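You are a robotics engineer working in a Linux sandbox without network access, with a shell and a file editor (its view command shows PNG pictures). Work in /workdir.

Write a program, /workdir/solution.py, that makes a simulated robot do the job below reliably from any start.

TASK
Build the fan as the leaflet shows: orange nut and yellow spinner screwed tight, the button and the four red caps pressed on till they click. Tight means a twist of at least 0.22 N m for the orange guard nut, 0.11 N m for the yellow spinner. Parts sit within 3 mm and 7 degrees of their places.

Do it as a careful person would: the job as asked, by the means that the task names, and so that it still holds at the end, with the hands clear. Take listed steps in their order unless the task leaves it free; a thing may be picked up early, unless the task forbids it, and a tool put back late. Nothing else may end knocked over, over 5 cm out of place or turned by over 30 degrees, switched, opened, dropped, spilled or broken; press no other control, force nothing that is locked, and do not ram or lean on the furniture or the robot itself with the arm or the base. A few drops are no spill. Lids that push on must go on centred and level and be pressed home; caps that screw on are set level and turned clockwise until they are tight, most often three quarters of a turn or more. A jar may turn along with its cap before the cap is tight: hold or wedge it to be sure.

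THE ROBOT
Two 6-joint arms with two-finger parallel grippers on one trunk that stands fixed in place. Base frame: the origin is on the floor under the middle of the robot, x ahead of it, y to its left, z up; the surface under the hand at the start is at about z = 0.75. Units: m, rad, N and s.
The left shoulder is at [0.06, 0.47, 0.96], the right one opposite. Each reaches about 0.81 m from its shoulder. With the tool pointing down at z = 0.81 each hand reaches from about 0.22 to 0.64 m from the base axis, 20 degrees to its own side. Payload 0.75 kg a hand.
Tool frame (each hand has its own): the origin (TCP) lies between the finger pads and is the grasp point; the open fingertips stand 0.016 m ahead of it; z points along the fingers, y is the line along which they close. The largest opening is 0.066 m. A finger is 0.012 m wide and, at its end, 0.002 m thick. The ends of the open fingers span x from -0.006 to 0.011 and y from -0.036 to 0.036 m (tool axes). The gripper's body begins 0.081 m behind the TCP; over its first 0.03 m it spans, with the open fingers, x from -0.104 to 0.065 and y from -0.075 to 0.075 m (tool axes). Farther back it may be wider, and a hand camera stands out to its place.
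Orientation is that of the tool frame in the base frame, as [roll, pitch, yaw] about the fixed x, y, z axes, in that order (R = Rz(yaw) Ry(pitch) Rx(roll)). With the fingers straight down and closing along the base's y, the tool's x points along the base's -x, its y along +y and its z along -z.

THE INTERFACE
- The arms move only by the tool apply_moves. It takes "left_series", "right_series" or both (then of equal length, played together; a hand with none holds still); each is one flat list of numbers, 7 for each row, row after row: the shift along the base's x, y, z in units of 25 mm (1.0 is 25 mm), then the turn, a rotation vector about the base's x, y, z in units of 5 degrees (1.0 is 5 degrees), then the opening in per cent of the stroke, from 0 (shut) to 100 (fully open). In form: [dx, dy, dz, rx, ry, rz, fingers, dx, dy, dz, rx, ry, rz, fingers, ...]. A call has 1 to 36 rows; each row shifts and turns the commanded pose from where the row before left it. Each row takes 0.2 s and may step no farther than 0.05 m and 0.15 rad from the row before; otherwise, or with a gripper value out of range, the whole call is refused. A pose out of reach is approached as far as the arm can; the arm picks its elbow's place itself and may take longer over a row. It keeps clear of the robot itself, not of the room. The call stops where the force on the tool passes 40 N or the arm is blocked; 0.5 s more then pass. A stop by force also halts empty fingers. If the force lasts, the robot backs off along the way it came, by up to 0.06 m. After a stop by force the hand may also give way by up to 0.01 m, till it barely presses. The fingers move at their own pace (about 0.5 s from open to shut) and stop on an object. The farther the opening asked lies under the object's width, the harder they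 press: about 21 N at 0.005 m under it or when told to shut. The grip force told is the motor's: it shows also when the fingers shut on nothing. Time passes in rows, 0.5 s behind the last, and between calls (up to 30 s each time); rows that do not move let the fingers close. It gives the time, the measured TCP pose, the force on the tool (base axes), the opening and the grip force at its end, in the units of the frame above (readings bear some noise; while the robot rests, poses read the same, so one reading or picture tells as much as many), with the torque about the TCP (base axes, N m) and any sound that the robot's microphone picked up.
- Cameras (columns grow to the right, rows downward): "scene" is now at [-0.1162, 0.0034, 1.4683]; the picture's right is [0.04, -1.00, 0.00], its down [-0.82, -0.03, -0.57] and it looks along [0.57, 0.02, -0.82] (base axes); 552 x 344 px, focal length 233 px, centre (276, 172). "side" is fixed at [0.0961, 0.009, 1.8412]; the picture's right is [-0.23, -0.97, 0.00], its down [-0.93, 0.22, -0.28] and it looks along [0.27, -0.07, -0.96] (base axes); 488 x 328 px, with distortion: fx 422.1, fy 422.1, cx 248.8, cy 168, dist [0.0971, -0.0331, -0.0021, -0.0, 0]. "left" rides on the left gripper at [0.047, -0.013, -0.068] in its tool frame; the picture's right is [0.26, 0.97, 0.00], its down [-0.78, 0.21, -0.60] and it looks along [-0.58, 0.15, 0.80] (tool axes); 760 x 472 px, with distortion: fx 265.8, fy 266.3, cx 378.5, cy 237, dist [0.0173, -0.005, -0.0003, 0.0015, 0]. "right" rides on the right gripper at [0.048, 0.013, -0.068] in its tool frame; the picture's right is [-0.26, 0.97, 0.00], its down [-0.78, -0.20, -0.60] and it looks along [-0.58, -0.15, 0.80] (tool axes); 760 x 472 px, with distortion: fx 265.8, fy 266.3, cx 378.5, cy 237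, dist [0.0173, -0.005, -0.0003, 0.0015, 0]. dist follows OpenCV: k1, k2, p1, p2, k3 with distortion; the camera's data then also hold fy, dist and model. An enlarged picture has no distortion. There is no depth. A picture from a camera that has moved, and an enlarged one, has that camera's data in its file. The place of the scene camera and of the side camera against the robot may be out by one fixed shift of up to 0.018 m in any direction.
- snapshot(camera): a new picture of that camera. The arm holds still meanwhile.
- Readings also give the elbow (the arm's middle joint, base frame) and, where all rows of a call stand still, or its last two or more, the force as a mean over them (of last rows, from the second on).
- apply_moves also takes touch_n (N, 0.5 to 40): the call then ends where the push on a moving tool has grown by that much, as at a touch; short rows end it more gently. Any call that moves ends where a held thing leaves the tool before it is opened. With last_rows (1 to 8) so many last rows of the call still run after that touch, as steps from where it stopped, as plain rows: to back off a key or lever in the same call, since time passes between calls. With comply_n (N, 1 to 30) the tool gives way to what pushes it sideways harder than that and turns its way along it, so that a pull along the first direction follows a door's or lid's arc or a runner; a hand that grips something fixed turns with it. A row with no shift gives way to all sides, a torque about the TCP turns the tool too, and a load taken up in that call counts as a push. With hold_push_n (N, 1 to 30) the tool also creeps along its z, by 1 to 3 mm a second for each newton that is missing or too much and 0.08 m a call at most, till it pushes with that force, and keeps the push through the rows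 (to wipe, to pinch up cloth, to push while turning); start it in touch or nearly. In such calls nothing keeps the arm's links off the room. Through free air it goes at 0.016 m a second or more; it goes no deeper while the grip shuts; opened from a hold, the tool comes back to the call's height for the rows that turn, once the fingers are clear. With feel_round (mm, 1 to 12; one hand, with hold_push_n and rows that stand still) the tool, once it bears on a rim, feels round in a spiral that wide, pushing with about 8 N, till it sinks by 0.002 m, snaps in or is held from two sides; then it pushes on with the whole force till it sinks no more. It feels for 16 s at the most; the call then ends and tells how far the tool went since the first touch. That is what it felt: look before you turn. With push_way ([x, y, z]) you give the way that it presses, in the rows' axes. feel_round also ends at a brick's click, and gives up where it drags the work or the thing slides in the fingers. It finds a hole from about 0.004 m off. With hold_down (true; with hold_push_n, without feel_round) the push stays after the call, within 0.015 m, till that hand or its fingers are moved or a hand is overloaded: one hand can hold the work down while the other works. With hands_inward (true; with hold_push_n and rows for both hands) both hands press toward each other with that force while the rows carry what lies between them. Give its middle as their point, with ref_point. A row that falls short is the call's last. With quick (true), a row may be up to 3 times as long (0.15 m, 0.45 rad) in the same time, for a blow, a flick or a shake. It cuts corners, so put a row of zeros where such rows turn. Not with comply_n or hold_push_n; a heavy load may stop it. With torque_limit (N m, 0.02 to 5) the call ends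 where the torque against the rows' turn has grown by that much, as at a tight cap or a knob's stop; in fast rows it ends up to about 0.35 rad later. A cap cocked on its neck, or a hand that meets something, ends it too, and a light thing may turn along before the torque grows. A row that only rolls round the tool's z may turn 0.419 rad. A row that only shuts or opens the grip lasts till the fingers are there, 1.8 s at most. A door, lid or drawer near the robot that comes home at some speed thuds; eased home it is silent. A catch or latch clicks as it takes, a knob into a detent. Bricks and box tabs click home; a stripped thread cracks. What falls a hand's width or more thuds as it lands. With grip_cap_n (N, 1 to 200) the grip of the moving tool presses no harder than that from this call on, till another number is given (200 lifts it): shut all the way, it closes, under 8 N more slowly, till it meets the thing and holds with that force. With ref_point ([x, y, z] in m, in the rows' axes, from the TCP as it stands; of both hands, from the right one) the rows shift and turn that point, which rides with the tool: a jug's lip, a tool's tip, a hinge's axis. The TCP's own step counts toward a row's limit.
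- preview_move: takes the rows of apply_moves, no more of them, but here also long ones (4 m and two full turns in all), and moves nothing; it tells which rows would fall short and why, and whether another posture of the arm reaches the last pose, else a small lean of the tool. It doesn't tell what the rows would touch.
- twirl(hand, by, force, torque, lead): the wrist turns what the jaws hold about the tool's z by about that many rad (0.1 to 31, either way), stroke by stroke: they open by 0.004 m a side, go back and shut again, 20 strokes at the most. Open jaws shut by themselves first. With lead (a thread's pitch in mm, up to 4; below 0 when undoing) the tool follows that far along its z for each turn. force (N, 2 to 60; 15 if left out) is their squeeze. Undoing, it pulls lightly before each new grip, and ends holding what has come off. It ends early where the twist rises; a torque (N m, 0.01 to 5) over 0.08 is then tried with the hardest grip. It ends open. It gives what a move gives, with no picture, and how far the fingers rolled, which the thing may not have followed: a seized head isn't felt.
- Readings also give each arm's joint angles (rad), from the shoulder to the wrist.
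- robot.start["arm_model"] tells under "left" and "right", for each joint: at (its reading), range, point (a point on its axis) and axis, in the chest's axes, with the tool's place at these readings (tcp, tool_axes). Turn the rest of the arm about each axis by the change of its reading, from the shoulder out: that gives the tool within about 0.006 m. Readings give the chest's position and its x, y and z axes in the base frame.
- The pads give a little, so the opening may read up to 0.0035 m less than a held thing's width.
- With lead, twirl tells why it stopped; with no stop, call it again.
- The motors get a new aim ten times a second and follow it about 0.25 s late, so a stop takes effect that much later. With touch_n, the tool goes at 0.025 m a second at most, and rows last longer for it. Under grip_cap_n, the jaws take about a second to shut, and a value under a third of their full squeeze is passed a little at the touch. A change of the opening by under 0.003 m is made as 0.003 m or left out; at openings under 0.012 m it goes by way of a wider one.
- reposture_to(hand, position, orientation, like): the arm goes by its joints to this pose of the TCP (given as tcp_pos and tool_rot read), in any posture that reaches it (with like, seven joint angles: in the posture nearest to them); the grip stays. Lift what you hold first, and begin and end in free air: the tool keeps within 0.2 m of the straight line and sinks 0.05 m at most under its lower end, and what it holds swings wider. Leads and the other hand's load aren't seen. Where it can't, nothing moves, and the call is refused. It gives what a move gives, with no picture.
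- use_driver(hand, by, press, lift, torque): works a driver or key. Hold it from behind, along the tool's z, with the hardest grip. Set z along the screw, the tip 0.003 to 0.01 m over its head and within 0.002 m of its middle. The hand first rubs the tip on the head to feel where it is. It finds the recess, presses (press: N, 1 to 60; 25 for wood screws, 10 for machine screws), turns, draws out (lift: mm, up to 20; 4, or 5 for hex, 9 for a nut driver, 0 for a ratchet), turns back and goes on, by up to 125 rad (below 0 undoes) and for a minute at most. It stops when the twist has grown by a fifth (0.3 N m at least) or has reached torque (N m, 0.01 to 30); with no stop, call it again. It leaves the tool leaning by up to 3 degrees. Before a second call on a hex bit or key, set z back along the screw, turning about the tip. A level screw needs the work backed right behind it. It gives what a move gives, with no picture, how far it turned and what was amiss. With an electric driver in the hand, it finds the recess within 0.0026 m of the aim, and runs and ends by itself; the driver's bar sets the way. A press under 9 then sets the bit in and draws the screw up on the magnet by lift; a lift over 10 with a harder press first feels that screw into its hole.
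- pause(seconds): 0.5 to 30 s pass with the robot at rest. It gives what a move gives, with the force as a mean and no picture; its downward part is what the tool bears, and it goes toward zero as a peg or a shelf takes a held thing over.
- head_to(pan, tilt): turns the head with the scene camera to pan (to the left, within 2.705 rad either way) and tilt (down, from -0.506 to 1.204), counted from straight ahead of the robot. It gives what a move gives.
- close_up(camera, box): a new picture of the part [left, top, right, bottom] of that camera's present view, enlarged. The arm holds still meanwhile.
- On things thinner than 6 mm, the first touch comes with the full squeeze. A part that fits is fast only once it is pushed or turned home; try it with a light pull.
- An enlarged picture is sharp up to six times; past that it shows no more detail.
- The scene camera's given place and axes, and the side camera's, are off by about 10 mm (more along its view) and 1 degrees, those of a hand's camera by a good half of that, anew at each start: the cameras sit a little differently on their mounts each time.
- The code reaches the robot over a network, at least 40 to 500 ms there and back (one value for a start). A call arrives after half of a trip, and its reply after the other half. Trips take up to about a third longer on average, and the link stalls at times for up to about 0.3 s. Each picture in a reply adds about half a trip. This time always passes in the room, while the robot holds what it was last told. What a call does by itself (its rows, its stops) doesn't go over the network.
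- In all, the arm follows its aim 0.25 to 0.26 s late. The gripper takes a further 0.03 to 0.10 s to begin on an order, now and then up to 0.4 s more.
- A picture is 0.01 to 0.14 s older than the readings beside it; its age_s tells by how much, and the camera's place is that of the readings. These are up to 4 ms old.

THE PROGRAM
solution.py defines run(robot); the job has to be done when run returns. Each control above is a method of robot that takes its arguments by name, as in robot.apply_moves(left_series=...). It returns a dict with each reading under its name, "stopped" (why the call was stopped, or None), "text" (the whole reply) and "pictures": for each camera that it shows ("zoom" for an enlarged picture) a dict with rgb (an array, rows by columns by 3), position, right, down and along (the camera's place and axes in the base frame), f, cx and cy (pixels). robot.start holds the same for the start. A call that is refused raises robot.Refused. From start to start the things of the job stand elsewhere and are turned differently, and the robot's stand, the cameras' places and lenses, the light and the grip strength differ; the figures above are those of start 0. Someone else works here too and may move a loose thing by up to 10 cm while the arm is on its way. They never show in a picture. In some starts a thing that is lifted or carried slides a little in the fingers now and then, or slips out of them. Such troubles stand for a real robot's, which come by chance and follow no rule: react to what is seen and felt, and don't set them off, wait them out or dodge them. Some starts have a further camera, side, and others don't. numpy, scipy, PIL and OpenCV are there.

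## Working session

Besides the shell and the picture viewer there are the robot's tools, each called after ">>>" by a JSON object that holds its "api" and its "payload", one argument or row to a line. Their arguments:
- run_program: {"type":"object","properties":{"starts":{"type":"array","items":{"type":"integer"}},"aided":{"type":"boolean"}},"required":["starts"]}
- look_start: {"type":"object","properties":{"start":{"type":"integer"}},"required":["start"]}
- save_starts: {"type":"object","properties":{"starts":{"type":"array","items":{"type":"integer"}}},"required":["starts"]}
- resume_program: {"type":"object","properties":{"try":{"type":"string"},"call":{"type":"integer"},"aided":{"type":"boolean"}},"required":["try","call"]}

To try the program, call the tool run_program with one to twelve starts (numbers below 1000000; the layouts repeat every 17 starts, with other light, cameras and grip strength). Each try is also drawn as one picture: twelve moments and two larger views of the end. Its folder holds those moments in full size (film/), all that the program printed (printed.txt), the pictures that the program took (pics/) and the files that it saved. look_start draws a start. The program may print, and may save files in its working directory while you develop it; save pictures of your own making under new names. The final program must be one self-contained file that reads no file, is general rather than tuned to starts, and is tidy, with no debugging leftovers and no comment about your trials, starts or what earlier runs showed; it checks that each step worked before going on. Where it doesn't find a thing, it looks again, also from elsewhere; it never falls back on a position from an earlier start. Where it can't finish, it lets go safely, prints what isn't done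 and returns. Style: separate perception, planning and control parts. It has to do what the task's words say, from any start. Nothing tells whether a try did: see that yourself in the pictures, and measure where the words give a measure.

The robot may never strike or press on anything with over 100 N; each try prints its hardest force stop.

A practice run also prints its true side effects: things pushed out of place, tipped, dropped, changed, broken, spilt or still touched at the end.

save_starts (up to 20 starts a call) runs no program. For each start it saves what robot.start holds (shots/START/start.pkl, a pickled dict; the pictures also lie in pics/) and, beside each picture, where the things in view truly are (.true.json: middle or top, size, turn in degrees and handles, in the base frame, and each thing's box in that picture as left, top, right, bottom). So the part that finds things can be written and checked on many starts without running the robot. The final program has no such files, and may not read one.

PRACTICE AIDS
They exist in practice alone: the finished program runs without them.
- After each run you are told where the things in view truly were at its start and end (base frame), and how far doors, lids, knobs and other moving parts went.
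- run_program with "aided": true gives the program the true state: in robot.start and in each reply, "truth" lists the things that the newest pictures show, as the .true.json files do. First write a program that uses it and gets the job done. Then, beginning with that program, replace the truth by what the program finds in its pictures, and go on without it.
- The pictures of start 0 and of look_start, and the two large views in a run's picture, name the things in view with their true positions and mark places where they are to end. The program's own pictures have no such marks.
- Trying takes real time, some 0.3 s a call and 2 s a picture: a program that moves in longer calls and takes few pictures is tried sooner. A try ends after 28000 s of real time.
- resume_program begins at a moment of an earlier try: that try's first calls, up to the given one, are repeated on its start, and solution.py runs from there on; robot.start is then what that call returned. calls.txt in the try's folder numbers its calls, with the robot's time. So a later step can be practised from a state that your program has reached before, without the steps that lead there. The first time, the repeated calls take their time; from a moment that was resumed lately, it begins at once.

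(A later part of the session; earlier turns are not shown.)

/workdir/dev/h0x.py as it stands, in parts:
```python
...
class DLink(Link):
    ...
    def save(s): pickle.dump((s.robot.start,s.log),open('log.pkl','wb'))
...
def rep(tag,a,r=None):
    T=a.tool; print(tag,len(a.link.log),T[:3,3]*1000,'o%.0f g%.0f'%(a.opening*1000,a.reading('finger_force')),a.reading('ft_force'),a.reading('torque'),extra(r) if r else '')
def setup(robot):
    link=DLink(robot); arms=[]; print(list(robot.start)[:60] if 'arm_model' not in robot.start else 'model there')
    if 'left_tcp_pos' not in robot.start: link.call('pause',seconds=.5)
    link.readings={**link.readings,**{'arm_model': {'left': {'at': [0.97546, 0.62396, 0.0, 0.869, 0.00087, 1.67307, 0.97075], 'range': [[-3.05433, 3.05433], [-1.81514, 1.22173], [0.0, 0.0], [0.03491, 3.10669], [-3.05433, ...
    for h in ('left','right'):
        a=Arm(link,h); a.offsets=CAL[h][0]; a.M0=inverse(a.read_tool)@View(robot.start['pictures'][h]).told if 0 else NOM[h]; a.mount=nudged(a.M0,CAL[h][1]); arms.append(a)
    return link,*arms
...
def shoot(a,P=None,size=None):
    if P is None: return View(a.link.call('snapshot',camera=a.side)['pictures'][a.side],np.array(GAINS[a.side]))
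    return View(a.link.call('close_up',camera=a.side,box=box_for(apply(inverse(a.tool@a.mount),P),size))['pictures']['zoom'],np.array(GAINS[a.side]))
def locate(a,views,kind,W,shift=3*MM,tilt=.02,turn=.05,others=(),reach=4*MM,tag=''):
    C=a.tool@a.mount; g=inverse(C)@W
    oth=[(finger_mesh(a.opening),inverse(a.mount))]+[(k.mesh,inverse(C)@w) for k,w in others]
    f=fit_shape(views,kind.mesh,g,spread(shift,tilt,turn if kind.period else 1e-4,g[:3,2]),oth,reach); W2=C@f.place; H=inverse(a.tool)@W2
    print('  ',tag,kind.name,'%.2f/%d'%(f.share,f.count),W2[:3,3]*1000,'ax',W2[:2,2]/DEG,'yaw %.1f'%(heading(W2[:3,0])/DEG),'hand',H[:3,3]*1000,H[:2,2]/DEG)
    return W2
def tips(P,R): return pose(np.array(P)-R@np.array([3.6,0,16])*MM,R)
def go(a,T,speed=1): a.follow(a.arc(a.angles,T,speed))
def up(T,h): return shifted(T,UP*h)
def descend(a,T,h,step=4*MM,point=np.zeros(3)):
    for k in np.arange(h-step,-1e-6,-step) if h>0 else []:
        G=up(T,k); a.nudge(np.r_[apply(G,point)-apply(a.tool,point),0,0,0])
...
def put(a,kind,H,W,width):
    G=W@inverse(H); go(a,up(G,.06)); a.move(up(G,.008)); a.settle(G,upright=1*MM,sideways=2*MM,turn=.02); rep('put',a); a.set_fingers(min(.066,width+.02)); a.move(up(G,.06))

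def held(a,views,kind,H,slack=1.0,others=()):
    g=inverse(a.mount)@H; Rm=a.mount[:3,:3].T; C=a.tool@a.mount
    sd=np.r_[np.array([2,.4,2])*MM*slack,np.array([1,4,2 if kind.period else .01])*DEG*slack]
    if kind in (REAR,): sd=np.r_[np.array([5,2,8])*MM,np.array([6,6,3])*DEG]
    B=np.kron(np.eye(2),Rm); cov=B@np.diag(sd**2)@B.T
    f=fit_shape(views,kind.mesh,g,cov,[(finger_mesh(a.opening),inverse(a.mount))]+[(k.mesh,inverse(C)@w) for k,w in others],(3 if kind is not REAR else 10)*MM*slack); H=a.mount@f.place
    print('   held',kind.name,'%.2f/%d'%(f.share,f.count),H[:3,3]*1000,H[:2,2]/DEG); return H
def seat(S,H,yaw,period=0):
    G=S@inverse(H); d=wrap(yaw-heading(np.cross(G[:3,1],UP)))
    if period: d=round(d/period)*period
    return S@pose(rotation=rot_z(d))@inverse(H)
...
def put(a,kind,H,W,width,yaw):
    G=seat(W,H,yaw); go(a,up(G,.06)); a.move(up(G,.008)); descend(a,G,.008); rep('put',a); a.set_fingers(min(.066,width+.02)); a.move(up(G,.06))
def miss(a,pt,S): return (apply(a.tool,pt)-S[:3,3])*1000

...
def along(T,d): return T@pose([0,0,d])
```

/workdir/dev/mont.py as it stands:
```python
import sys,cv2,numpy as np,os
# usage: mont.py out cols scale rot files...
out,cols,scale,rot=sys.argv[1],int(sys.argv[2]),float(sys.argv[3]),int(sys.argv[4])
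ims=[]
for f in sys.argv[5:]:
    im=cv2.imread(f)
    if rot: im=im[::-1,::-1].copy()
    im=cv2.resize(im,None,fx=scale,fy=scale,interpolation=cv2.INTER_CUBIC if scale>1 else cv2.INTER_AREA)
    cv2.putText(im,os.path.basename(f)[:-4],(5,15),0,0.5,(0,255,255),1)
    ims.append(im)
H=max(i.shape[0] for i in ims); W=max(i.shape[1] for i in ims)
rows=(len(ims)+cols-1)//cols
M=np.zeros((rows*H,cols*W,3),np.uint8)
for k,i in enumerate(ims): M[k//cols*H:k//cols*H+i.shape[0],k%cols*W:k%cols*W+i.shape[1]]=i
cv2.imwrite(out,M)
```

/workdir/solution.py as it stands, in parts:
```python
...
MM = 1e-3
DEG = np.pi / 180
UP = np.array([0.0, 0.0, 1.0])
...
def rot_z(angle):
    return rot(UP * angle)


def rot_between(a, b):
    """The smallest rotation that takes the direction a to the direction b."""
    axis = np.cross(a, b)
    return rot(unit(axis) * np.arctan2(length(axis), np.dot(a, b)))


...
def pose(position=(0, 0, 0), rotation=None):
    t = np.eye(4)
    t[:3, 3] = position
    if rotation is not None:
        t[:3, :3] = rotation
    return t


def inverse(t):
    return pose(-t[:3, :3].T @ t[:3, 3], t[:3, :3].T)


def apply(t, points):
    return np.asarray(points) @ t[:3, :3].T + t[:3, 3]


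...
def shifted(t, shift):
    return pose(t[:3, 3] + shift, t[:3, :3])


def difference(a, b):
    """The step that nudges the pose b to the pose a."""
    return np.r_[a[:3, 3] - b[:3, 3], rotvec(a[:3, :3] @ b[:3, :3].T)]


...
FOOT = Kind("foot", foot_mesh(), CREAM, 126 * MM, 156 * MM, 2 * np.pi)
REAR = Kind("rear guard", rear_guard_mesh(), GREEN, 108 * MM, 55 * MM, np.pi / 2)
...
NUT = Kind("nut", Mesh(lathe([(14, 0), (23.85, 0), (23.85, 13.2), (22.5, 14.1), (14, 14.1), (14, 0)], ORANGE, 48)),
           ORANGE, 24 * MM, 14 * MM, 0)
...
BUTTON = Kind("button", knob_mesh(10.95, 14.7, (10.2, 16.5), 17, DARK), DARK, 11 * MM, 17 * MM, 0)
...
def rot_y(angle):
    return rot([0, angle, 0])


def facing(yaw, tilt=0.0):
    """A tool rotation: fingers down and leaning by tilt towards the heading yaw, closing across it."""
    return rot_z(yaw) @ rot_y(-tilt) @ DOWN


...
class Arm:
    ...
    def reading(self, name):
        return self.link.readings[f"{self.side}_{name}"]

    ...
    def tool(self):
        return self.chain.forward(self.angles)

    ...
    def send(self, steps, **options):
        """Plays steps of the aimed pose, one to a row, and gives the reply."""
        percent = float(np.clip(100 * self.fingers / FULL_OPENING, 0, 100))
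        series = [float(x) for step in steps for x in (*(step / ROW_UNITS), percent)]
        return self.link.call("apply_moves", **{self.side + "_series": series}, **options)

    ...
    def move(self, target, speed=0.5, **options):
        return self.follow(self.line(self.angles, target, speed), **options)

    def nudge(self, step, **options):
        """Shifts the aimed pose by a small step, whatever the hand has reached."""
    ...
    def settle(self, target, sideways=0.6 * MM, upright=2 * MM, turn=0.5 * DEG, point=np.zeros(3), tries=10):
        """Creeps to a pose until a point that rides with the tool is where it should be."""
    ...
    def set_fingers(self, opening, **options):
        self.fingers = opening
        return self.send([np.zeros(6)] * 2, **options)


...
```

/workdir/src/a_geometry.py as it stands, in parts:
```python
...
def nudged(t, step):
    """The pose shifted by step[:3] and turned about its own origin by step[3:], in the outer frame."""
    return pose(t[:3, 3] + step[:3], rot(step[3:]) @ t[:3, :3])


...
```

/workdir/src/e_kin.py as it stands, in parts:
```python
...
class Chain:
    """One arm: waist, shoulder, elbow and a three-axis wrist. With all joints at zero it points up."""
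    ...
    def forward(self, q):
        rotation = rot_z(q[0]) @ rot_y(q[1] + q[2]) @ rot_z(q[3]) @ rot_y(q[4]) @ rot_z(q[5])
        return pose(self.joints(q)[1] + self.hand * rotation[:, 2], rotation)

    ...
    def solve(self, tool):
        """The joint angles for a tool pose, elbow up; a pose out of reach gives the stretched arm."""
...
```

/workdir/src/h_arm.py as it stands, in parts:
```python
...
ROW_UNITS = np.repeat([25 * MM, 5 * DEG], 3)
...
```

>>> {"api": "resume_program", "payload": {
  "try": "runs/020_start16",
  "call": 93,
  "aided": true
}}

```text
start 16: the program ran to its end; ended at 143 s after 6 calls; force stops 0; side effects: fan foot is still touched; picture: runs/021_start16/film.png
truly, at the start (base frame, m): fan foot with motor middle [0.456, 0.011, 0.835], turned -90.0 degrees; rear guard middle [0.5, 0.31, 0.785], turned -90.0 degrees; blue propeller middle [0.37, 0.165, 0.771], turned -90.0 degrees; front guard middle [0.539, -0.327, 0.785], turned -7.0 degrees; black push button middle [0.328, -0.014, 0.766], turned 74.0 degrees; orange guard nut middle [0.607, -0.137, 0.763], turned 80.0 degrees; yellow spinner middle [0.35, -0.153, 0.768], turned 159.0 degrees; red guard cap middle [0.313, 0.028, 0.766], turned 91.0 degrees; red guard cap middle [0.387, -0.426, 0.759], turned 113.0 degrees; red guard cap middle [0.376, -0.272, 0.766], turned -94.0 degrees; red guard cap middle [0.306, -0.22, 0.766], turned -36.0 degrees; fan parts board middle [0.445, 0.01, 0.754], turned -90.0 degrees; desk fan leaflet middle [0.753, -0.025, 0.883], turned -90.0 degrees
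truly, at the end (base frame, m): fan foot with motor middle [0.44, 0.007, 0.849], turned -92.0 degrees; rear guard middle [0.5, 0.31, 0.785], turned -90.0 degrees; blue propeller middle [0.37, 0.165, 0.771], turned -90.0 degrees; front guard middle [0.539, -0.327, 0.785], turned -7.0 degrees; black push button middle [0.369, 0.007, 0.803], turned 135.0 degrees; orange guard nut middle [0.607, -0.137, 0.763], turned 80.0 degrees; yellow spinner middle [0.35, -0.153, 0.768], turned 159.0 degrees; red guard cap middle [0.328, -0.331, 0.766], turned 62.0 degrees; red guard cap middle [0.387, -0.426, 0.759], turned 113.0 degrees; red guard cap middle [0.376, -0.272, 0.766], turned -94.0 degrees; red guard cap middle [0.306, -0.22, 0.766], turned -36.0 degrees; fan parts board middle [0.445, 0.01, 0.754], turned -90.0 degrees; desk fan leaflet middle [0.753, -0.025, 0.883], turned -90.0 degrees
model there
lift 1 [481.9   7.7 871.8] o26 g33 [5.4, 4.6, -3.6] [0.0, -0.27, -0.18] 
lift 2 [477.6   5.1 871.8] o26 g33 [-1.3, -3.0, -9.5] [0.15, -0.33, -0.02] 
lift 3 [472.1   7.2 876.8] o26 g33 [-2.2, -2.4, -13.4] [0.14, -0.28, -0.03] 
lift 4 [472.    7.1 884.4] o26 g33 [1.1, 0.9, -15.3] [0.14, -0.32, -0.02] 
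    foot 0.61/114 [468.5   2.  768.1] ax [0.4 1. ] yaw 178.0 hand [ 55.5  -0.1 102.3] [-25.5   0. ]
```

```bash
cd /workdir; ls runs/008_start16/pics | grep png | head -80 | tr '\n' ' '; tail -3 runs/020_start16/calls.txt
```

```text
000_left.png 000_right.png 000_scene.png 000_side.png 004_scene.png 006_left.png 007_zoom.png 010_left.png 011_zoom.png 013_left.png 014_zoom.png 017_left.png 018_zoom.png 020_left.png 021_zoom.png 024_left.png 025_zoom.png 027_left.png 028_zoom.png 031_left.png 032_zoom.png 034_left.png 035_zoom.png 038_left.png 039_zoom.png 042_left.png 043_zoom.png 045_left.png 046_zoom.png 049_left.png 050_zoom.png 053_left.png 054_zoom.png 056_left.png 057_zoom.png 060_left.png 061_zoom.png 065_right.png 066_zoom.png 068_right.png 069_zoom.png 072_right.png 073_zoom.png 075_right.png 076_zoom.png 079_right.png 080_zoom.png 082_right.png 083_zoom.png 086_right.png 087_zoom.png 089_right.png 090_zoom.png 093_right.png 094_zoom.png 097_right.png 098_zoom.png 100_right.png 101_zoom.png 104_right.png 105_zoom.png 109_right.png 110_zoom.png 111_zoom.png 113_right.png 114_zoom.png 115_zoom.png 118_right.png 119_zoom.png 120_zoom.png 122_right.png 123_zoom.png 124_zoom.png 127_right.png 128_zoom.png 129_zoom.png 131_right.png 132_zoom.png 133_zoom.png 137_left.png 100 141.6 s pause
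101 142.0 s close_up
102 145.9 s apply_moves
```

```bash
cd /workdir; P=runs/008_start16/pics; python dev/mont.py tmp/m.png 2 0.9 1 $P/007_zoom.png $P/011_zoom.png $P/014_zoom.png $P/021_zoom.png $P/025_zoom.png $P/028_zoom.png
```

```text
(no output)
```

View /workdir/tmp/m.png

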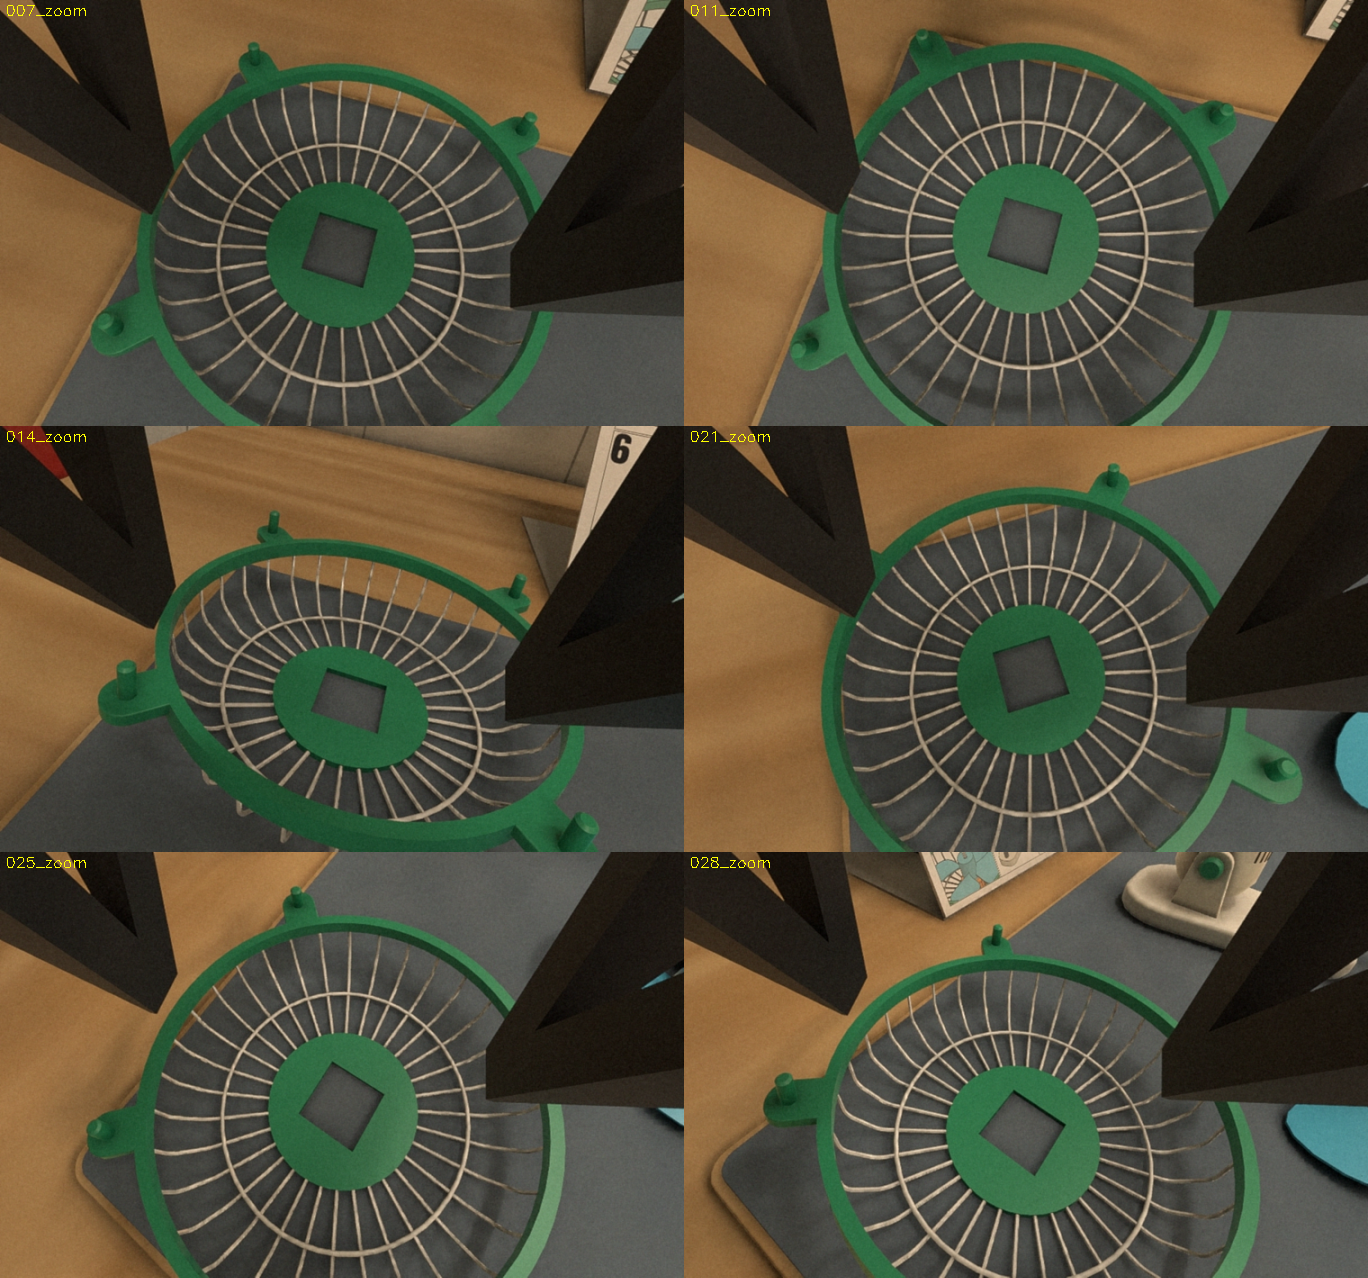

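```bash
cd /workdir; cat > dev/p4.py <<'EOF'
def run(robot):
    link,L,R=setup(robot)
    try:
        F=pose([.410,-.030,.756],rot_z(-176*DEG)); oth=lambda F:[(BUTTON,F@pose([.1,0,.022]))]
        R.set_fingers(.05); R.move(along(R.tool,-.08)); go(R,pose([.3,-.25,.98],facing(1.0,.4)))
        W=pose([.5,.31,.757]); grasp=lambda W:W@tips([0,.0855,.031],facing(0))
        L.fingers=.03; G=grasp(W); go(L,up(G,.08)); L.move(up(G,.04)); W=locate(L,[shoot(L)],REAR,W,tilt=.005,reach=6*MM); G=grasp(W)
        L.move(up(G,.02)); L.settle(up(G,.016),turn=.015,upright=3*MM); descend(L,G,.016); rep('at',L); L.set_fingers(0); rep('shut',L); H=inverse(L.tool)@W
        L.move(up(G,.05)); H=held(L,[shoot(L)],REAR,H); rep('lifted',L)
        L.move(up(G,.2))
        S=F@pose([0,0,.095]); G=seat(S,H,0,np.pi/2); go(L,up(G,.085),.7); L.settle(up(G,.075),point=H[:3,3],turn=.01); 
        for h in (.075,.03):
            v=[shoot(L),shoot(L,S[:3,3]+UP*h*.7,.1)]; H=held(L,v,REAR,H); B=L.tool@H
            F=locate(L,v,FOOT,F,others=[(REAR,B)]+oth(F),tilt=.005); S=F@pose([0,0,.095]); G=seat(S,H,0,np.pi/2); pt=H[:3,3]
            print('miss',miss(L,pt,S)); 
            v=[shoot(R),shoot(R,S[:3,3]+UP*h*.7,.1)]; B2=locate(R,v,REAR,B,tilt=.02,others=[(FOOT,F)]); F2=locate(R,v,FOOT,F,others=[(REAR,B2)]+oth(F),tilt=.005); print('R miss',(B2[:3,3]-apply(F2,[0,0,.095]))*1000)
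            if h>.05: L.move(up(G,.04)); L.settle(up(G,.03),point=pt,turn=.01)
        L.settle(up(G,.026),point=pt,turn=.01,upright=3*MM)
        for k in (22,18,14,11,8,5,2,0,-3):
            L.nudge(np.r_[S[:3,3]+UP*k*MM-apply(L.tool,pt),0,0,0]); print('miss',miss(L,pt,S),L.reading('ft_force'))
        v=[shoot(L),shoot(L,S[:3,3],.1)]; H=held(L,v,REAR,H); print('miss',miss(L,H[:3,3],S))
        L.set_fingers(.025); L.move(up(L.tool,.04))
        v=[shoot(R),shoot(R,S[:3,3],.1)]; B2=locate(R,v,REAR,S,tilt=.02,others=[(FOOT,F)]); F2=locate(R,v,FOOT,F,others=[(REAR,B2)]+oth(F),tilt=.005); print('R miss',difference(B2,F2@pose([0,0,.095]))*[1e3,1e3,1e3,57,57,57])
        shoot(L); shoot(L,S[:3,3],.06)
    finally: link.save()
EOF
cat src/* dev/h0x.py dev/p4.py > solution.py
```

```text
(no output)
```

>>> {"api": "resume_program", "payload": {
  "try": "runs/020_start16",
  "call": 102,
  "aided": true
}}

```text
start 16: the program ran to its end; ended at 221 s after 62 calls; force stops 1, the hardest at 40 N; side effects: none; picture: runs/022_start16/film.png
truly, at the start (base frame, m): fan foot with motor middle [0.456, 0.011, 0.835], turned -90.0 degrees; rear guard middle [0.5, 0.31, 0.785], turned -90.0 degrees; blue propeller middle [0.37, 0.165, 0.771], turned -90.0 degrees; front guard middle [0.539, -0.327, 0.785], turned -7.0 degrees; black push button middle [0.328, -0.014, 0.766], turned 74.0 degrees; orange guard nut middle [0.607, -0.137, 0.763], turned 80.0 degrees; yellow spinner middle [0.35, -0.153, 0.768], turned 159.0 degrees; red guard cap middle [0.313, 0.028, 0.766], turned 91.0 degrees; red guard cap middle [0.387, -0.426, 0.759], turned 113.0 degrees; red guard cap middle [0.376, -0.272, 0.766], turned -94.0 degrees; red guard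 cap middle [0.306, -0.22, 0.766], turned -36.0 degrees; fan parts board middle [0.445, 0.01, 0.754], turned -90.0 degrees; desk fan leaflet middle [0.753, -0.025, 0.883], turned -90.0 degrees
truly, at the end (base frame, m): fan foot with motor middle [0.381, -0.031, 0.835], turned -86.0 degrees; rear guard middle [0.411, -0.031, 0.88], turned -86.0 degrees; blue propeller middle [0.37, 0.165, 0.771], turned -90.0 degrees; front guard middle [0.539, -0.327, 0.785], turned -7.0 degrees; black push button middle [0.311, -0.038, 0.788], turned 142.0 degrees; orange guard nut middle [0.607, -0.137, 0.763], turned 80.0 degrees; yellow spinner middle [0.35, -0.153, 0.768], turned 159.0 degrees; red guard cap middle [0.328, -0.331, 0.766], turned 62.0 degrees; red guard cap middle [0.387, -0.426, 0.759], turned 113.0 degrees; red guard cap middle [0.376, -0.272, 0.766], turned -94.0 degrees; red guard cap middle [0.306, -0.22, 0.766], turned -36.0 degrees; fan parts board middle [0.445, 0.01, 0.754], turned -90.0 degrees; desk fan leaflet middle [0.753, -0.025, 0.883], turned -90.0 degrees
model there
    rear guard 0.82/209 [499.5 310.8 757.7] ax [ 0.1 -0.1] yaw -0.3 hand [  4.4 -85.6  87.9] [-0.3 -0.1]
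at 13 [503.6 396.7 805. ] o30 g0 [1.2, 0.4, 3.0] [0.0, 0.13, -0.01] 
shut 14 [503.3 397.2 804.5] o5 g34 [-3.7, 1.4, 4.7] [-0.2, -0.15, -0.07] 
   held rear guard 0.76/155 [  2.4 -82.2  54.4] [ 0.1 -4.6]
lifted 16 [501.7 395.9 851. ] o5 g33 [1.4, 0.2, -5.2] [0.07, -0.12, 0.03] 
   held rear guard 0.89/506 [  2.4 -81.4  56. ] [ 0.1 -5.7]
    foot 0.47/80 [410.1 -29.7 756.7] ax [ 0.  -0.2] yaw -176.0 hand [  1.5 -69.5 218.3] [ 0.3 -4.7]
miss [-0.1  1.3 67.7]
    rear guard 0.70/375 [410.7 -27.9 919.1] ax [ 0.2 -0.8] yaw 4.1 hand [-197.9   25.6  165.3] [-22.9  -0.3]
    foot 0.64/267 [411.8 -29.  755.9] ax [-0.3 -0. ] yaw -175.9 hand [-131.    23.4  314.2] [-23.2   0.4]
R miss [-0.7  1.1 68.3]
   held rear guard 0.87/462 [  2.3 -81.3  56. ] [ 0.1 -5.9]
    foot 0.39/75 [410.4 -30.6 756.6] ax [ 0.1 -0.1] yaw -176.1 hand [  1.4 -68.4 182.4] [ 0.2 -6. ]
miss [-0.5  0.4 32. ]
    rear guard 0.76/332 [411.  -28.8 883.4] ax [0.1 0.4] yaw 4.0 hand [-182.1   24.9  198. ] [-23.8   0.4]
    foot 0.69/205 [412.3 -28.  756.3] ax [-0.2 -0.1] yaw -175.5 hand [-131.3   23.8  314.6] [-23.3   0.4]
R miss [-0.9 -0.6 32.1]
miss [ 0.8 -0.9 25.2] [2.2, -1.4, 1.5]
miss [ 0.  -0.1 17.5] [2.8, -2.3, 1.7]
miss [-0.3  0.2 14.7] [2.5, -2.0, 2.4]
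miss [ 0.  -0.2 13. ] [0.9, 0.1, 2.6]
miss [ 0.1 -0.3  8. ] [0.6, -0.2, 1.3]
miss [-0.1  0.   5.3] [0.5, -0.6, 2.9]
miss [ 0.2 -0.2  2.3] [0.7, -0.8, 3.2]
miss [0.7 0.4 0.6] [1.5, -1.1, 5.1]
miss [ 1.   1.2 -1.9] [3.2, -1.4, 8.1]
   held rear guard 0.77/399 [  3.2 -83.   52.6] [-0.8 -3.4]
miss [ 0.1 -0.2  1.7]
    rear guard 0.74/338 [411.3 -30.9 851.9] ax [-0.2  0.2] yaw -175.6 hand [-167.8   23.6  226.5] [-23.5   0.5]
    foot 0.55/157 [412.2 -28.4 756.2] ax [-0.2 -0. ] yaw -175.6 hand [-130.9   23.9  314.9] [-23.3   0.4]
R miss [-0.4 -2.4  0.7 -0.2 -0.  -0. ]
```

```bash
cd /workdir; tail -1 runs/022_start16/calls.txt; cat > dev/p5.py <<'EOF'
def run(robot):
    link,L,R=setup(robot)
    try:
        F=pose([.411,-.031,.757],rot_z(-175.7*DEG)); B=F@pose([0,0,.095]); oth=[(BUTTON,F@pose([.1,0,.022])),(REAR,B)]
        L.move(up(L.tool,.03)); go(L,pose([.3,.2,.98],facing(-1.0,.4)))
        W=pose([.605,-.137,.7565],rot_y(15*DEG)); grasp=lambda W,yaw,tilt,x=3.6,z=4:(lambda Rr:pose(apply(W,[0,0,z*MM])-Rr@np.array([x,0,16])*MM,Rr))(rot_between(UP,W[:3,2])@facing(yaw,tilt))
        R.fingers=.066; G=grasp(W,.3,35*DEG,z=6); go(R,up(along(G,-.05),.12)); R.move(along(G,-.05)); W=locate(R,[shoot(R,W[:3,3],.1)],NUT,W,tilt=.2,reach=6*MM); G=grasp(W,.3,35*DEG,z=6)
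        R.move(along(G,-.015)); R.settle(G,turn=.015,upright=1*MM,sideways=1*MM); rep('at',R); R.set_fingers(0); rep('shut',R); H=inverse(R.tool)@W
        R.move(up(G,.05)); H=held(R,[shoot(R,(R.tool@H)[:3,3],.1)],NUT,H,2); R.move(shifted(G,[-.05,0,.14]))
        W=pose([.40,-.22,.757]); W=pose([.43,-.375,.757]); W=pose([.39,-.36,.757]); put(R,NUT,H,W,.048,.3)
        G=grasp(W,.3,0,0); go(R,up(G,.04));  W=locate(R,[shoot(R,W[:3,3],.1)],NUT,W,tilt=.003,reach=6*MM); G=grasp(W,.3,0,0)
        R.move(up(G,.02)); R.settle(up(G,.016),turn=.005,upright=3*MM); descend(R,G,.016); rep('at',R); R.set_fingers(0); rep('shut',R); H=inverse(R.tool)@W
        R.move(up(G,.05)); H=held(R,[shoot(R,(R.tool@H)[:3,3],.1)],NUT,H); R.move(up(G,.19))
        S=F@pose([0,0,.1125]); G=seat(S,H,.9); pt=H[:3,3]; go(R,up(G,.065),.7); R.settle(up(G,.055),point=pt,turn=.01); R.move(up(G,.024)); R.settle(up(G,.016),point=pt,turn=.01,upright=3*MM)
        v=[shoot(R),shoot(R,S[:3,3],.08)]; H=held(R,v[1:],NUT,H,.5); N=R.tool@H
        B=locate(R,v,REAR,B,others=[(NUT,N),(FOOT,F)],tilt=.005); F2=locate(R,v,FOOT,F,others=[(NUT,N),(REAR,B)],tilt=.005); S=B@pose([0,0,.0175]); pt=H[:3,3]
        for k in (13,10,7,4,2,0,-2,-4,-6,-8,-10):
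            R.nudge(np.r_[S[:3,3]+UP*k*MM-apply(R.tool,pt),0,0,0]); print(k,'miss',miss(R,pt,S),R.reading('ft_force'))
            if miss(R,pt,S)[2]>k+5: break
        r=R.send([np.zeros(6)]*8,hold_push_n=4); rep('push',R,r); print('miss',miss(R,pt,S))
        held(R,[shoot(R,S[:3,3],.08)],NUT,H); shoot(L,S[:3,3],.06)
    finally: link.save()
EOF
cat src/* dev/h0x.py dev/p5.py > solution.py
```

```text
164 220.2 s close_up
```

>>> {"api": "resume_program", "payload": {
  "try": "runs/022_start16",
  "call": 164,
  "aided": true
}}

```text
start 16: the program ran to its end; ended at 331 s after 66 calls; force stops 1, the hardest at 40 N; side effects: fan nut is still touched; picture: runs/023_start16/film.png
truly, at the start (base frame, m): fan foot with motor middle [0.456, 0.011, 0.835], turned -90.0 degrees; rear guard middle [0.5, 0.31, 0.785], turned -90.0 degrees; blue propeller middle [0.37, 0.165, 0.771], turned -90.0 degrees; front guard middle [0.539, -0.327, 0.785], turned -7.0 degrees; black push button middle [0.328, -0.014, 0.766], turned 74.0 degrees; orange guard nut middle [0.607, -0.137, 0.763], turned 80.0 degrees; yellow spinner middle [0.35, -0.153, 0.768], turned 159.0 degrees; red guard cap middle [0.313, 0.028, 0.766], turned 91.0 degrees; red guard cap middle [0.387, -0.426, 0.759], turned 113.0 degrees; red guard cap middle [0.376, -0.272, 0.766], turned -94.0 degrees; red guard cap middle [0.306, -0.22, 0.766], turned -36.0 degrees; fan parts board middle [0.445, 0.01, 0.754], turned -90.0 degrees; desk fan leaflet middle [0.753, -0.025, 0.883], turned -90.0 degrees
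truly, at the end (base frame, m): fan foot with motor middle [0.381, -0.031, 0.835], turned -86.0 degrees; rear guard middle [0.411, -0.031, 0.88], turned -86.0 degrees; blue propeller middle [0.37, 0.165, 0.771], turned -90.0 degrees; front guard middle [0.539, -0.327, 0.785], turned -7.0 degrees; black push button middle [0.311, -0.038, 0.788], turned 142.0 degrees; orange guard nut middle [0.415, -0.026, 0.877], turned 115.0 degrees; yellow spinner middle [0.35, -0.153, 0.768], turned 159.0 degrees; red guard cap middle [0.328, -0.331, 0.766], turned 62.0 degrees; red guard cap middle [0.387, -0.426, 0.759], turned 113.0 degrees; red guard cap middle [0.376, -0.272, 0.766], turned -94.0 degrees; red guard cap middle [0.306, -0.22, 0.766], turned -36.0 degrees; fan parts board middle [0.445, 0.01, 0.754], turned -90.0 degrees; desk fan leaflet middle [0.753, -0.025, 0.883], turned -90.0 degrees
truly, parts that move: clothes peg jaw turns from 0 (shut) to 18 (open) degrees: -0 at the start, -0 to -0 on the way, -0 at the end; clothes peg jaw turns from 0 (shut) to 18 (open) degrees: -0 at the start, -0 to -0 on the way, -0 at the end; clothes peg jaw turns from 0 (shut) to 18 (open) degrees: -0 at the start, -0 to -0 on the way, -0 at the end; tumble dryer water tank slides from 0 (shut) to 200 (open) mm: 0 at the start, 0 to 0 on the way, 0 at the end
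model there
    nut 0.57/224 [ 604.6 -138.1  756.3] ax [13.2  0.3] yaw 0.0 hand [ 8.5 -0.8 72.9] [-31.7   0.9]
at 8 [ 603.5 -139.9  779.2] o66 g0 [-13.9, -9.1, 2.4] [0.02, -0.06, 0.06] 
shut 9 [ 604.1 -137.9  779.5] o47 g33 [-8.0, -4.9, 2.8] [-0.01, 0.17, -0.16] 
   held nut 0.66/171 [ 8.7 -0.2 25.8] [-36.6  -0.6]
put 16 [ 380.3 -362.3  782. ] o47 g33 [-4.5, -1.2, 6.0] [-0.1, 0.15, 0.02] 
    nut 0.54/237 [ 390.7 -358.7  755.3] ax [-0.1  0.1] yaw 0.0 hand [-2.6  1.5 59.5] [ 0.1 -0. ]
at 33 [ 390.9 -358.5  775.4] o66 g0 [1.7, 1.9, 3.1] [-0.01, 0.08, -0.05] 
shut 34 [ 391.1 -358.5  774.8] o47 g33 [4.9, 3.3, 5.6] [0.03, 0.29, 0.06] 
   held nut 0.68/240 [ 1.7 -0.1 18.1] [-2.   0.1]
   held nut 0.68/252 [ 1.8 -0.1 18.2] [-2.2  0.1]
    rear guard 0.97/482 [410.3 -31.4 850.1] ax [-0.2  0.2] yaw -175.5 hand [ 3.3  0.2 53.7] [-1.7  0.6]
    foot 0.56/125 [410.  -31.2 755.1] ax [-0.5 -0. ] yaw -175.5 hand [  6.3   0.  148.6] [-1.4  0.7]
13 miss [ 2.4  2.2 17.3] [1.0, 1.9, 2.9]
10 miss [-0.2 -1.3  2.8] [7.2, 8.0, 1.8]
7 miss [-1.3 -2.7  2.8] [-6.5, -8.9, -3.3]
4 miss [ 0.6 -0.3 10.7] [-11.6, -13.9, -2.8]
push 64 [414.9 -26.2 885.6] o47 g33 [5.1, 5.3, 8.9] [-0.24, 0.26, 0.02] stops so far: 1, the hardest at 40 N
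miss [ 4.1  4.4 -0.2]
   held nut 0.67/247 [ 2.2 -0.  18. ] [-4.9 -0. ]
```

```bash
cd /workdir; cat > dev/fr.py <<'EOF'
exec(open('/workdir/dev/off.py').read())
def readpose(r,h): return pose(r[h+'_tcp_pos'],Rotation.from_euler('xyz',r[h+'_tool_rot']).as_matrix())
ST=pickle.load(open('runs/008_start16/log.pkl','rb'))[0]
def trace(runs,h,aim=None):
    ch=Chain(ST,h); out=[]
    for run in runs:
        st,log=pickle.load(open(run+'/log.pkl','rb'))
        if aim is None: aim=readpose(st,h)
        for i,(n,k,r) in enumerate(log):
            if n=='apply_moves' and h+'_series' in k:
                s=np.array(k[h+'_series']).reshape(-1,7)
                for row in s: aim=nudged(aim,row[:6]*ROW_UNITS)
                if r['stopped'] or 'out of reach' in r['text']: aim=readpose(r,h)
                out.append(dict(run=run,i=i,n=len(s),aim=ch.solve(aim),q=ch.solve(readpose(r,h)),qr=np.array(r[h+'_joint angles'])[Chain.MOVING],F=np.array(r[h+'_ft_force']),T=np.array(r[h+'_torque']),t=r['time_s'],opt={a:b for a,b in k.items() if 'series' not in a},pos=np.array(r[h+'_tcp_pos']),aimpos=aim[:3,3]))
    return ch,out
if __name__=='__main__':
    np.set_printoptions(precision=1,suppress=True,linewidth=220)
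    ch,o=trace(['runs/022_start16','runs/023_start16'],'right')
    for a,b in zip(o,o[1:]):
        print(b['i'],b['n'],'daim',(b['aim']-a['aim'])*1e3,'dq',(b['q']-a['q'])*1e3,'gap',(b['aim']-b['q'])*1e3,b['F'],b['opt'] or '')
EOF
python dev/fr.py | cut -c1-230
```

```text
1 7 daim [ -10.7 -209.2   76.    -6.4  130.4    3. ] dq [ -11.6 -180.2   50.8    1.8  132.    -0.4] gap [  0.2 -30.6  34.   -4.3  -7.5  -0.5] [ 6.7  9.4 -1.1] 
2 13 daim [-213.7 -686.2  706.2  126.9   39.5 -328.2] dq [-208.5 -703.8  707.3  128.2   34.1 -317.6] gap [ -4.9 -13.   32.9  -5.6  -2.1 -11.1] [4.2 6.  0.7] 
2 24 daim [ -115.8  1078.8 -1343.5  -196.1   299.1   703.9] dq [ -108.1  1081.9 -1341.9  -214.5   307.8   702.7] gap [-12.6 -16.1  31.3  12.9 -10.8 -10. ] [-15.8  -9.4  -2.8] 
3 8 daim [  -3.2   93.3  210.    13.5 -319.8    5.5] dq [  -3.9   86.   205.1    5.3 -314.    13.9] gap [-11.9  -8.8  36.3  21.1 -16.5 -18.4] [1.2 1.3 3.4] 
5 3 daim [ 12.3  86.3 -47.4 -35.7 -68.8  17.8] dq [  1.9  79.2 -17.8 -32.4 -78.5  19.4] gap [ -1.5  -1.8   6.6  17.8  -6.7 -20. ] [-11.5  -8.    3.3] 
6 2 daim [  3.2  46.9 -63.9  -1.2  17.1   3.4] dq [  4.   48.5 -63.4  -2.6  12.3   4.7] gap [ -2.3  -3.3   6.1  19.3  -1.9 -21.4] [-14.6  -9.    2.2] 
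7 1 daim [-0.1  5.5 -4.1  0.  -1.4 -0.1] dq [-0.4  4.4 -2.3  1.2 -2.2 -3. ] gap [ -1.9  -2.2   4.4  18.1  -1.2 -18.4] [-13.9  -9.1   2.4] 
8 2 daim [0. 0. 0. 0. 0. 0.] dq [  1.5   4.7 -10.1   3.    3.2   3.6] gap [ -3.5  -6.9  14.4  15.1  -4.4 -22. ] [-8.  -4.9  2.8] 
9 4 daim [  -4.3 -100.   -19.1    8.4   99.7  -23.2] dq [  0.6 -64.1 -24.7   2.2  99.4 -14.7] gap [ -8.4 -42.8  20.1  21.4  -4.1 -30.5] [-1.2 -0.3 -5.2] 
11 10 daim [  54.8 -281.   199.8  -25.    85.1   66.4] dq [  49.  -283.6  179.3  -19.7   90.4   48.8] gap [ -2.5 -40.3  40.6  16.   -9.4 -13. ] [13.6  9.  -0.5] 
12 30 daim [ -295.1  -621.8  1471.2 -3066.3  -808.8  2796. ] dq [ -272.   -683.1  1496.5 -2897.1  -835.2  2652.7] gap [ -25.6   20.9   15.3 -153.3   17.   130.4] [ 7.2  2.2 -5.9] 
13 11 daim [ 14.6 336.  -12.1  27.  293.4 -23.9] dq [  8.5 307.4  10.1 -62.1 278.3  66.4] gap [-19.5  49.5  -6.9 -64.1  32.1  40.1] [-5.  -1.7  5.5] 
14 1 daim [  2.9  11.2 -16.1   4.6  -4.8  -1.9] dq [  2.7   7.6 -14.6  -0.6  -2.    1. ] gap [-19.4  53.2  -8.4 -58.9  29.3  37.2] [-4.  -3.7  2.9] 
15 1 daim [-2.4 26.2 -1.1 -5.8 25.1  3.9] dq [-0.  25.6 -2.5 -0.4 18.1 -0.3] gap [-21.7  53.8  -7.  -64.3  36.2  41.4] [-4.5 -1.2  6. ] 
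16 2 daim [0. 0. 0. 0. 0. 0.] dq [  0.6  -0.2   0.1 -10.9  11.7   6.8] gap [-22.4  54.   -7.1 -53.4  24.5  34.6] [2.2 0.3 2.8] 
17 10 daim [  -9.7 -299.5   11.3   28.6 -267.   -28.7] dq [  -4.6 -271.3    0.4  103.5 -267.4  -97.2] gap [ -27.4   25.7    3.8 -128.4   24.9  103.2] [ 0.3  0.3 -7.9] 
18 31 daim [  -15.8   265.   -524.7  3086.6   540.8 -3095.7] dq [  -24.6   256.3  -512.7  2943.2   572.9 -2957.1] gap [-18.6  34.5  -8.1  15.   -7.3 -35.4] [-8.  -1.4  2. ] 
20 2 daim [  7.8  56.1   0.7   0.6 -63.1   0.9] dq [ -1.9  54.7  -1.6   3.6 -52.1  -8.8] gap [ -8.9  35.9  -5.8  12.1 -18.2 -25.7] [-6.3 -3.   2.2] 
21 1 daim [  4.9   8.1   2.8  -2.4 -12.7   7.5] dq [ 3.8  9.1 -2.4  0.  -7.7  0.7] gap [ -7.8  34.8  -0.6   9.6 -23.3 -19. ] [-4.8 -2.7  2.4] 
22 1 daim [ 1.4  1.2  5.5 -2.7 -7.9  6.4] dq [ 0.4  2.7 -0.1 -0.  -9.6 -0.6] gap [ -6.8  33.3   5.    7.  -21.6 -11.9] [-1.  -1.2  2.5] 
23 1 daim [ 1.1 -1.3  6.9 -2.8 -1.8  7. ] dq [ 2.5  0.   2.1 -6.9 -4.1 18.9] gap [ -8.3  32.    9.8  11.  -19.2 -23.8] [3.1 0.8 2. ] 
24 1 daim [-0.7 -1.3  5.3  2.   1.3 -6.4] dq [ 0.4  0.9  8.7  3.4 -4.7 -2.3] gap [ -9.4  29.8   6.3   9.6 -13.2 -27.9] [2.8 0.7 0.3] 
25 1 daim [-1.3 -1.  -3.  -0.5  5.8 -4.8] dq [ 0.6  0.   1.4 -2.9  5.6 -2.1] gap [-11.3  28.8   1.9  12.  -13.  -30.6] [-1.  -0.3 -0.5] 
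26 1 daim [-1.6 -0.3 -5.4  1.8  2.6 -3.5] dq [-0.5  0.3 -1.7  0.2  7.4 -2.7] gap [-12.4  28.1  -1.7  13.6 -17.8 -31.5] [-3.3 -1.6 -1.3] 
27 1 daim [-1.1 -0.1 -4.8  1.9 -2.4 -1.8] dq [  0.1  -0.6  -1.    6.3  -2.4 -11.9] gap [-13.6  28.6  -5.6   9.2 -17.8 -21.4] [-5.3 -1.5  1.3] 
28 1 daim [-1.7 -0.1 -3.3 -2.9 -1.2  6.4] dq [ 0.2 -0.1 -5.6 -6.6  0.7  9.3] gap [-15.4  28.6  -3.4  12.9 -19.7 -24.3] [-5.  -2.5  1.4] 
29 1 daim [ -0.8  10.6   2.5   0.3 -13.1  -1.2] dq [  0.8   4.8   0.9  -0.2 -11.6   1.9] gap [-17.   34.4  -1.7  13.3 -21.1 -27.4] [-4.5 -1.5  3.1] 
30 1 daim [ -1.6  14.5   7.2   0.5 -21.7  -2.2] dq [  0.1  12.5  -1.1  -0.2 -19.4   0.2] gap [-18.7  36.3   6.7  14.  -23.4 -29.8] [1.  0.3 3.4] 
31 1 daim [ -1.8  10.   15.6   0.6 -25.6  -2.6] dq [ -0.9   9.9  12.9  -0.  -24.8   0. ] gap [-19.6  36.5   9.3  14.6 -24.2 -32.4] [1.1 1.1 3.6] 
32 1 daim [ -0.8  10.    5.4   0.4 -15.4  -1.3] dq [ -0.5   8.5   6.5   0.  -17.1  -0.5] gap [-19.9  37.9   8.1  15.  -22.5 -33.1] [1.7 1.9 3.1] 
33 2 daim [0. 0. 0. 0. 0. 0.] dq [-1.3  0.1  3.4  3.5 -8.5 -4.2] gap [-18.6  37.8   4.8  11.5 -14.  -28.9] [4.9 3.3 5.6] 
34 5 daim [   0.5 -148.7  -41.5   -2.3  185.7    8. ] dq [   0.2 -121.2  -35.    -3.3  184.3    4.1] gap [-18.3  10.3  -1.7  12.4 -12.6 -25.1] [-0.7 -0.5 -5.4] 
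36 10 daim [   0.  -257.1 -202.2    2.4  452.9   -0.5] dq [   0.1 -236.4 -221.8    6.8  454.1   -4.4] gap [-18.3 -10.4  17.8   8.  -13.8 -21.2] [-0.7  0.  -5.1] 
37 30 daim [  589.1   775.1 -1144.5     0.8   354.9   -19.6] dq [  567.1   789.6 -1184.8     2.5   366.5   -33.5] gap [  3.7 -24.8  58.1   6.2 -25.4  -7.2] [-11.8 -15.3  -3.7] 
38 1 daim [  2.2  -9.1  22.2  -0.8 -18.5   3.5] dq [ 0.1  0.5 -0.8  0.1 -4.7  0.1] gap [  5.8 -34.5  81.1   5.4 -39.2  -3.9] [-0.3 -2.   0.7] 
39 1 daim [  1.8  -7.9  19.7  -0.1 -11.8   1.6] dq [  1.8   1.   15.4  -0.1 -11.4  -0.4] gap [  5.8 -43.4  85.4   5.4 -39.6  -1.9] [8.9 8.1 3.3] 
40 1 daim [  0.5 -11.1  13.6  -0.8  -8.    3.4] dq [ 0.4 -1.4 14.6 -0.1 -8.1  0.3] gap [  6.  -53.1  84.4   4.7 -39.5   1.3] [11.8 14.9  2.7] 
41 1 daim [ 0.2 -9.4  2.1 -0.8 -1.7  3.3] dq [  1.5 -12.1  20.4  -1.9 -15.3   1.4] gap [  4.7 -50.3  66.2   5.9 -25.9   3.2] [13.7 16.9  2.4] 
42 1 daim [ -1.   -1.3 -11.2   0.6   8.4   2.2] dq [ 0.5 -0.1 -2.6 -0.4  6.6  7.6] gap [  3.1 -51.5  57.6   6.9 -24.1  -2.2] [ 5.4  5.8 -1.7] 
43 1 daim [ -1.6   0.2 -11.9   1.    5.   -3.3] dq [  0.1  -3.  -17.6   3.2  11.6  -1.8] gap [  1.5 -48.3  63.3   4.7 -30.7  -3.7] [ 1.5  3.9 -1.8] 
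44 1 daim [-2.4  1.7  1.4  0.2 -3.1 -2.4] dq [ 0.2 -0.6  0.1  0.  -1.5  0.2] gap [ -1.1 -46.1  64.5   4.8 -32.2  -6.3] [-4.  -4.3 -4.1] 
45 1 daim [-2.6 -0.1  5.3  0.2 -5.2 -2.7] dq [-1.2  1.2 -3.3  1.  -2.9  0.8] gap [ -2.5 -47.3  73.1   4.  -34.6  -9.7] [ 3.9  6.2 -0.6] 
46 1 daim [-1.  -1.   7.6 -2.  -2.2 -2.8] dq [-0.3  2.1  9.1 -0.  -9.2 -0.4] gap [ -3.2 -50.3  71.6   2.  -27.6 -12.2] [12.3 16.6  3. ] 
47 1 daim [-1.6 -6.5  8.8  0.1 -2.3 -1.6] dq [-0.1 -1.6  6.8 -6.  -2.3 -0.1] gap [ -4.7 -55.2  73.6   8.1 -27.6 -13.7] [13.9 18.   2.2] 
48 4 daim [ -0.5   4.7  89.9   3.2 -96.6  -3.8] dq [  -0.5   -7.9  107.5    7.6 -102.3  -11. ] gap [ -4.7 -42.6  55.9   3.8 -21.8  -6.4] [11.3 15.8  0.5] 
49 1 daim [ -0.3   7.2   7.1  -3.2 -11.5   5. ] dq [ -0.2  -0.6   5.7  -6.9 -10.2   0.4] gap [ -4.7 -34.8  57.4   7.4 -23.1  -1.9] [ 8.7 11.   1.1] 
50 1 daim [ 0.5  6.8  4.6  1.6 -5.   5.3] dq [ -0.1  -1.8  12.5   4.  -11.6   1.3] gap [ -4.2 -26.1  49.5   5.1 -16.6   2.1] [4.2 6.4 0.2] 
51 1 daim [ 0.2  8.2 -4.3 -1.2  3.2  4.2] dq [-0.2  1.2 -0.3 -4.6  0.9 10.4] gap [ -3.7 -19.   45.5   8.5 -14.3  -4.1] [0.8 0.9 1. ] 
52 1 daim [ 0.8  7.8 -4.9  2.1  3.  -2.8] dq [-0.3  0.9 -1.4 -0.   2.5 -0.3] gap [ -2.7 -12.1  42.   10.7 -13.9  -6.5] [-4.4 -4.6  1.6] 
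53 1 daim [ 1.1  7.6 -4.7  2.1  1.6 -2.5] dq [-0.4  7.6 -1.6  6.9  3.1  0.8] gap [ -1.2 -12.1  38.9   6.  -15.4  -9.8] [-7.6 -9.7 -0.8] 
54 1 daim [ 0.9  3.1 -5.1 -2.6  0.2 -3.4] dq [ 0.   3.1 -0.8 -0.9 -1.3 -1.9] gap [ -0.4 -12.2  34.6   4.3 -13.9 -11.3] [-11.1 -13.9  -2.3] 
55 1 daim [ 0.1  3.5 -9.4 -0.   5.9  0.2] dq [ 0.1  0.9 -4.   0.   3.1 -0.9] gap [ -0.3  -9.6  29.2   4.2 -11.  -10.1] [-11.1 -12.9  -2.2] 
56 1 daim [ 0.1  2.8 -6.5 -0.   3.7  0.1] dq [-0.1  1.9 -6.3 -0.   4.3 -0. ] gap [ -0.1  -8.7  29.    4.2 -11.7 -10. ] [-11.8 -13.7  -2.2] 
59 1 daim [  0.9   0.3  16.5   0.  -16.8   0.6] dq [ 0.7  3.3 -3.6 -1.9 -9.8  0.8] gap [  0.1 -11.8  49.    6.1 -18.6 -10.1] [1.  1.9 2.9] 
60 1 daim [  1.  -11.1  45.3   0.1 -34.2   0.4] dq [ -0.2  -1.6  51.5  -0.1 -37.9  -0.6] gap [  1.2 -21.3  42.8   6.3 -14.9  -9.2] [7.2 8.  1.8] 
61 1 daim [  1.2   2.6 -18.9  -0.1  16.3   1.5] dq [-0.7  0.8 -1.7  1.9  9.9 -0.9] gap [  3.1 -19.5  25.5   4.3  -8.5  -6.8] [-6.5 -8.9 -3.3] 
62 1 daim [  1.2  13.9 -29.7  -0.1  15.8   1.5] dq [  0.8   1.3 -28.8  -2.   18.4   1.3] gap [  3.6  -7.   24.6   6.1 -11.1  -6.6] [-11.6 -13.9  -2.8] 
63 8 daim [0. 0. 0. 0. 0. 0.] dq [  0.3  15.1   8.7   0.3 -42.8  -0.3] gap [  3.3 -22.1  15.9   5.8  31.7  -6.3] [5.1 5.3 8.9] {'hold_push_n': 4}
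```

```bash
cd /workdir; cat > dev/fr2.py <<'EOF'
exec(open('/workdir/dev/fr.py').read().split("if __name__")[0])
def jac(ch,q):
    T=ch.forward(q); return np.array([difference(ch.forward(q+e),T)/1e-6 for e in np.eye(6)*1e-6]).T
import matplotlib; matplotlib.use('Agg'); import matplotlib.pyplot as plt
fig,ax=plt.subplots(3,6,figsize=(20,11))
for row,(runs,h) in enumerate(((['runs/017_start16'],'right'),(['runs/022_start16'],'left'),(['runs/023_start16'],'right'))):
    ch,o=trace(runs,h)
    o=[x for x in o if not x['opt'] and abs(x['q'][3])<1.3]
    tau=np.array([jac(ch,x['q']).T@np.r_[x['F'],x['T']] for x in o]); gap=np.array([x['aim']-x['q'] for x in o]); q=np.array([x['q'] for x in o])
    small=np.abs(np.diff(q,axis=0)).max(1)<.06
    for j in range(6):
        ax[row,j].plot(np.diff(gap,axis=0)[small,j]*1e3,np.diff(tau,axis=0)[small,j],'.'); ax[row,j].grid()
plt.tight_layout(); plt.savefig('tmp/m.png',dpi=70)
EOF
python dev/fr2.py
```

```text
Traceback (most recent call last):
  File "/workdir/dev/fr2.py", line 4, in <module>
    import matplotlib; matplotlib.use('Agg'); import matplotlib.pyplot as plt
    ^^^^^^^^^^^^^^^^^
ModuleNotFoundError: No module named 'matplotlib'
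```

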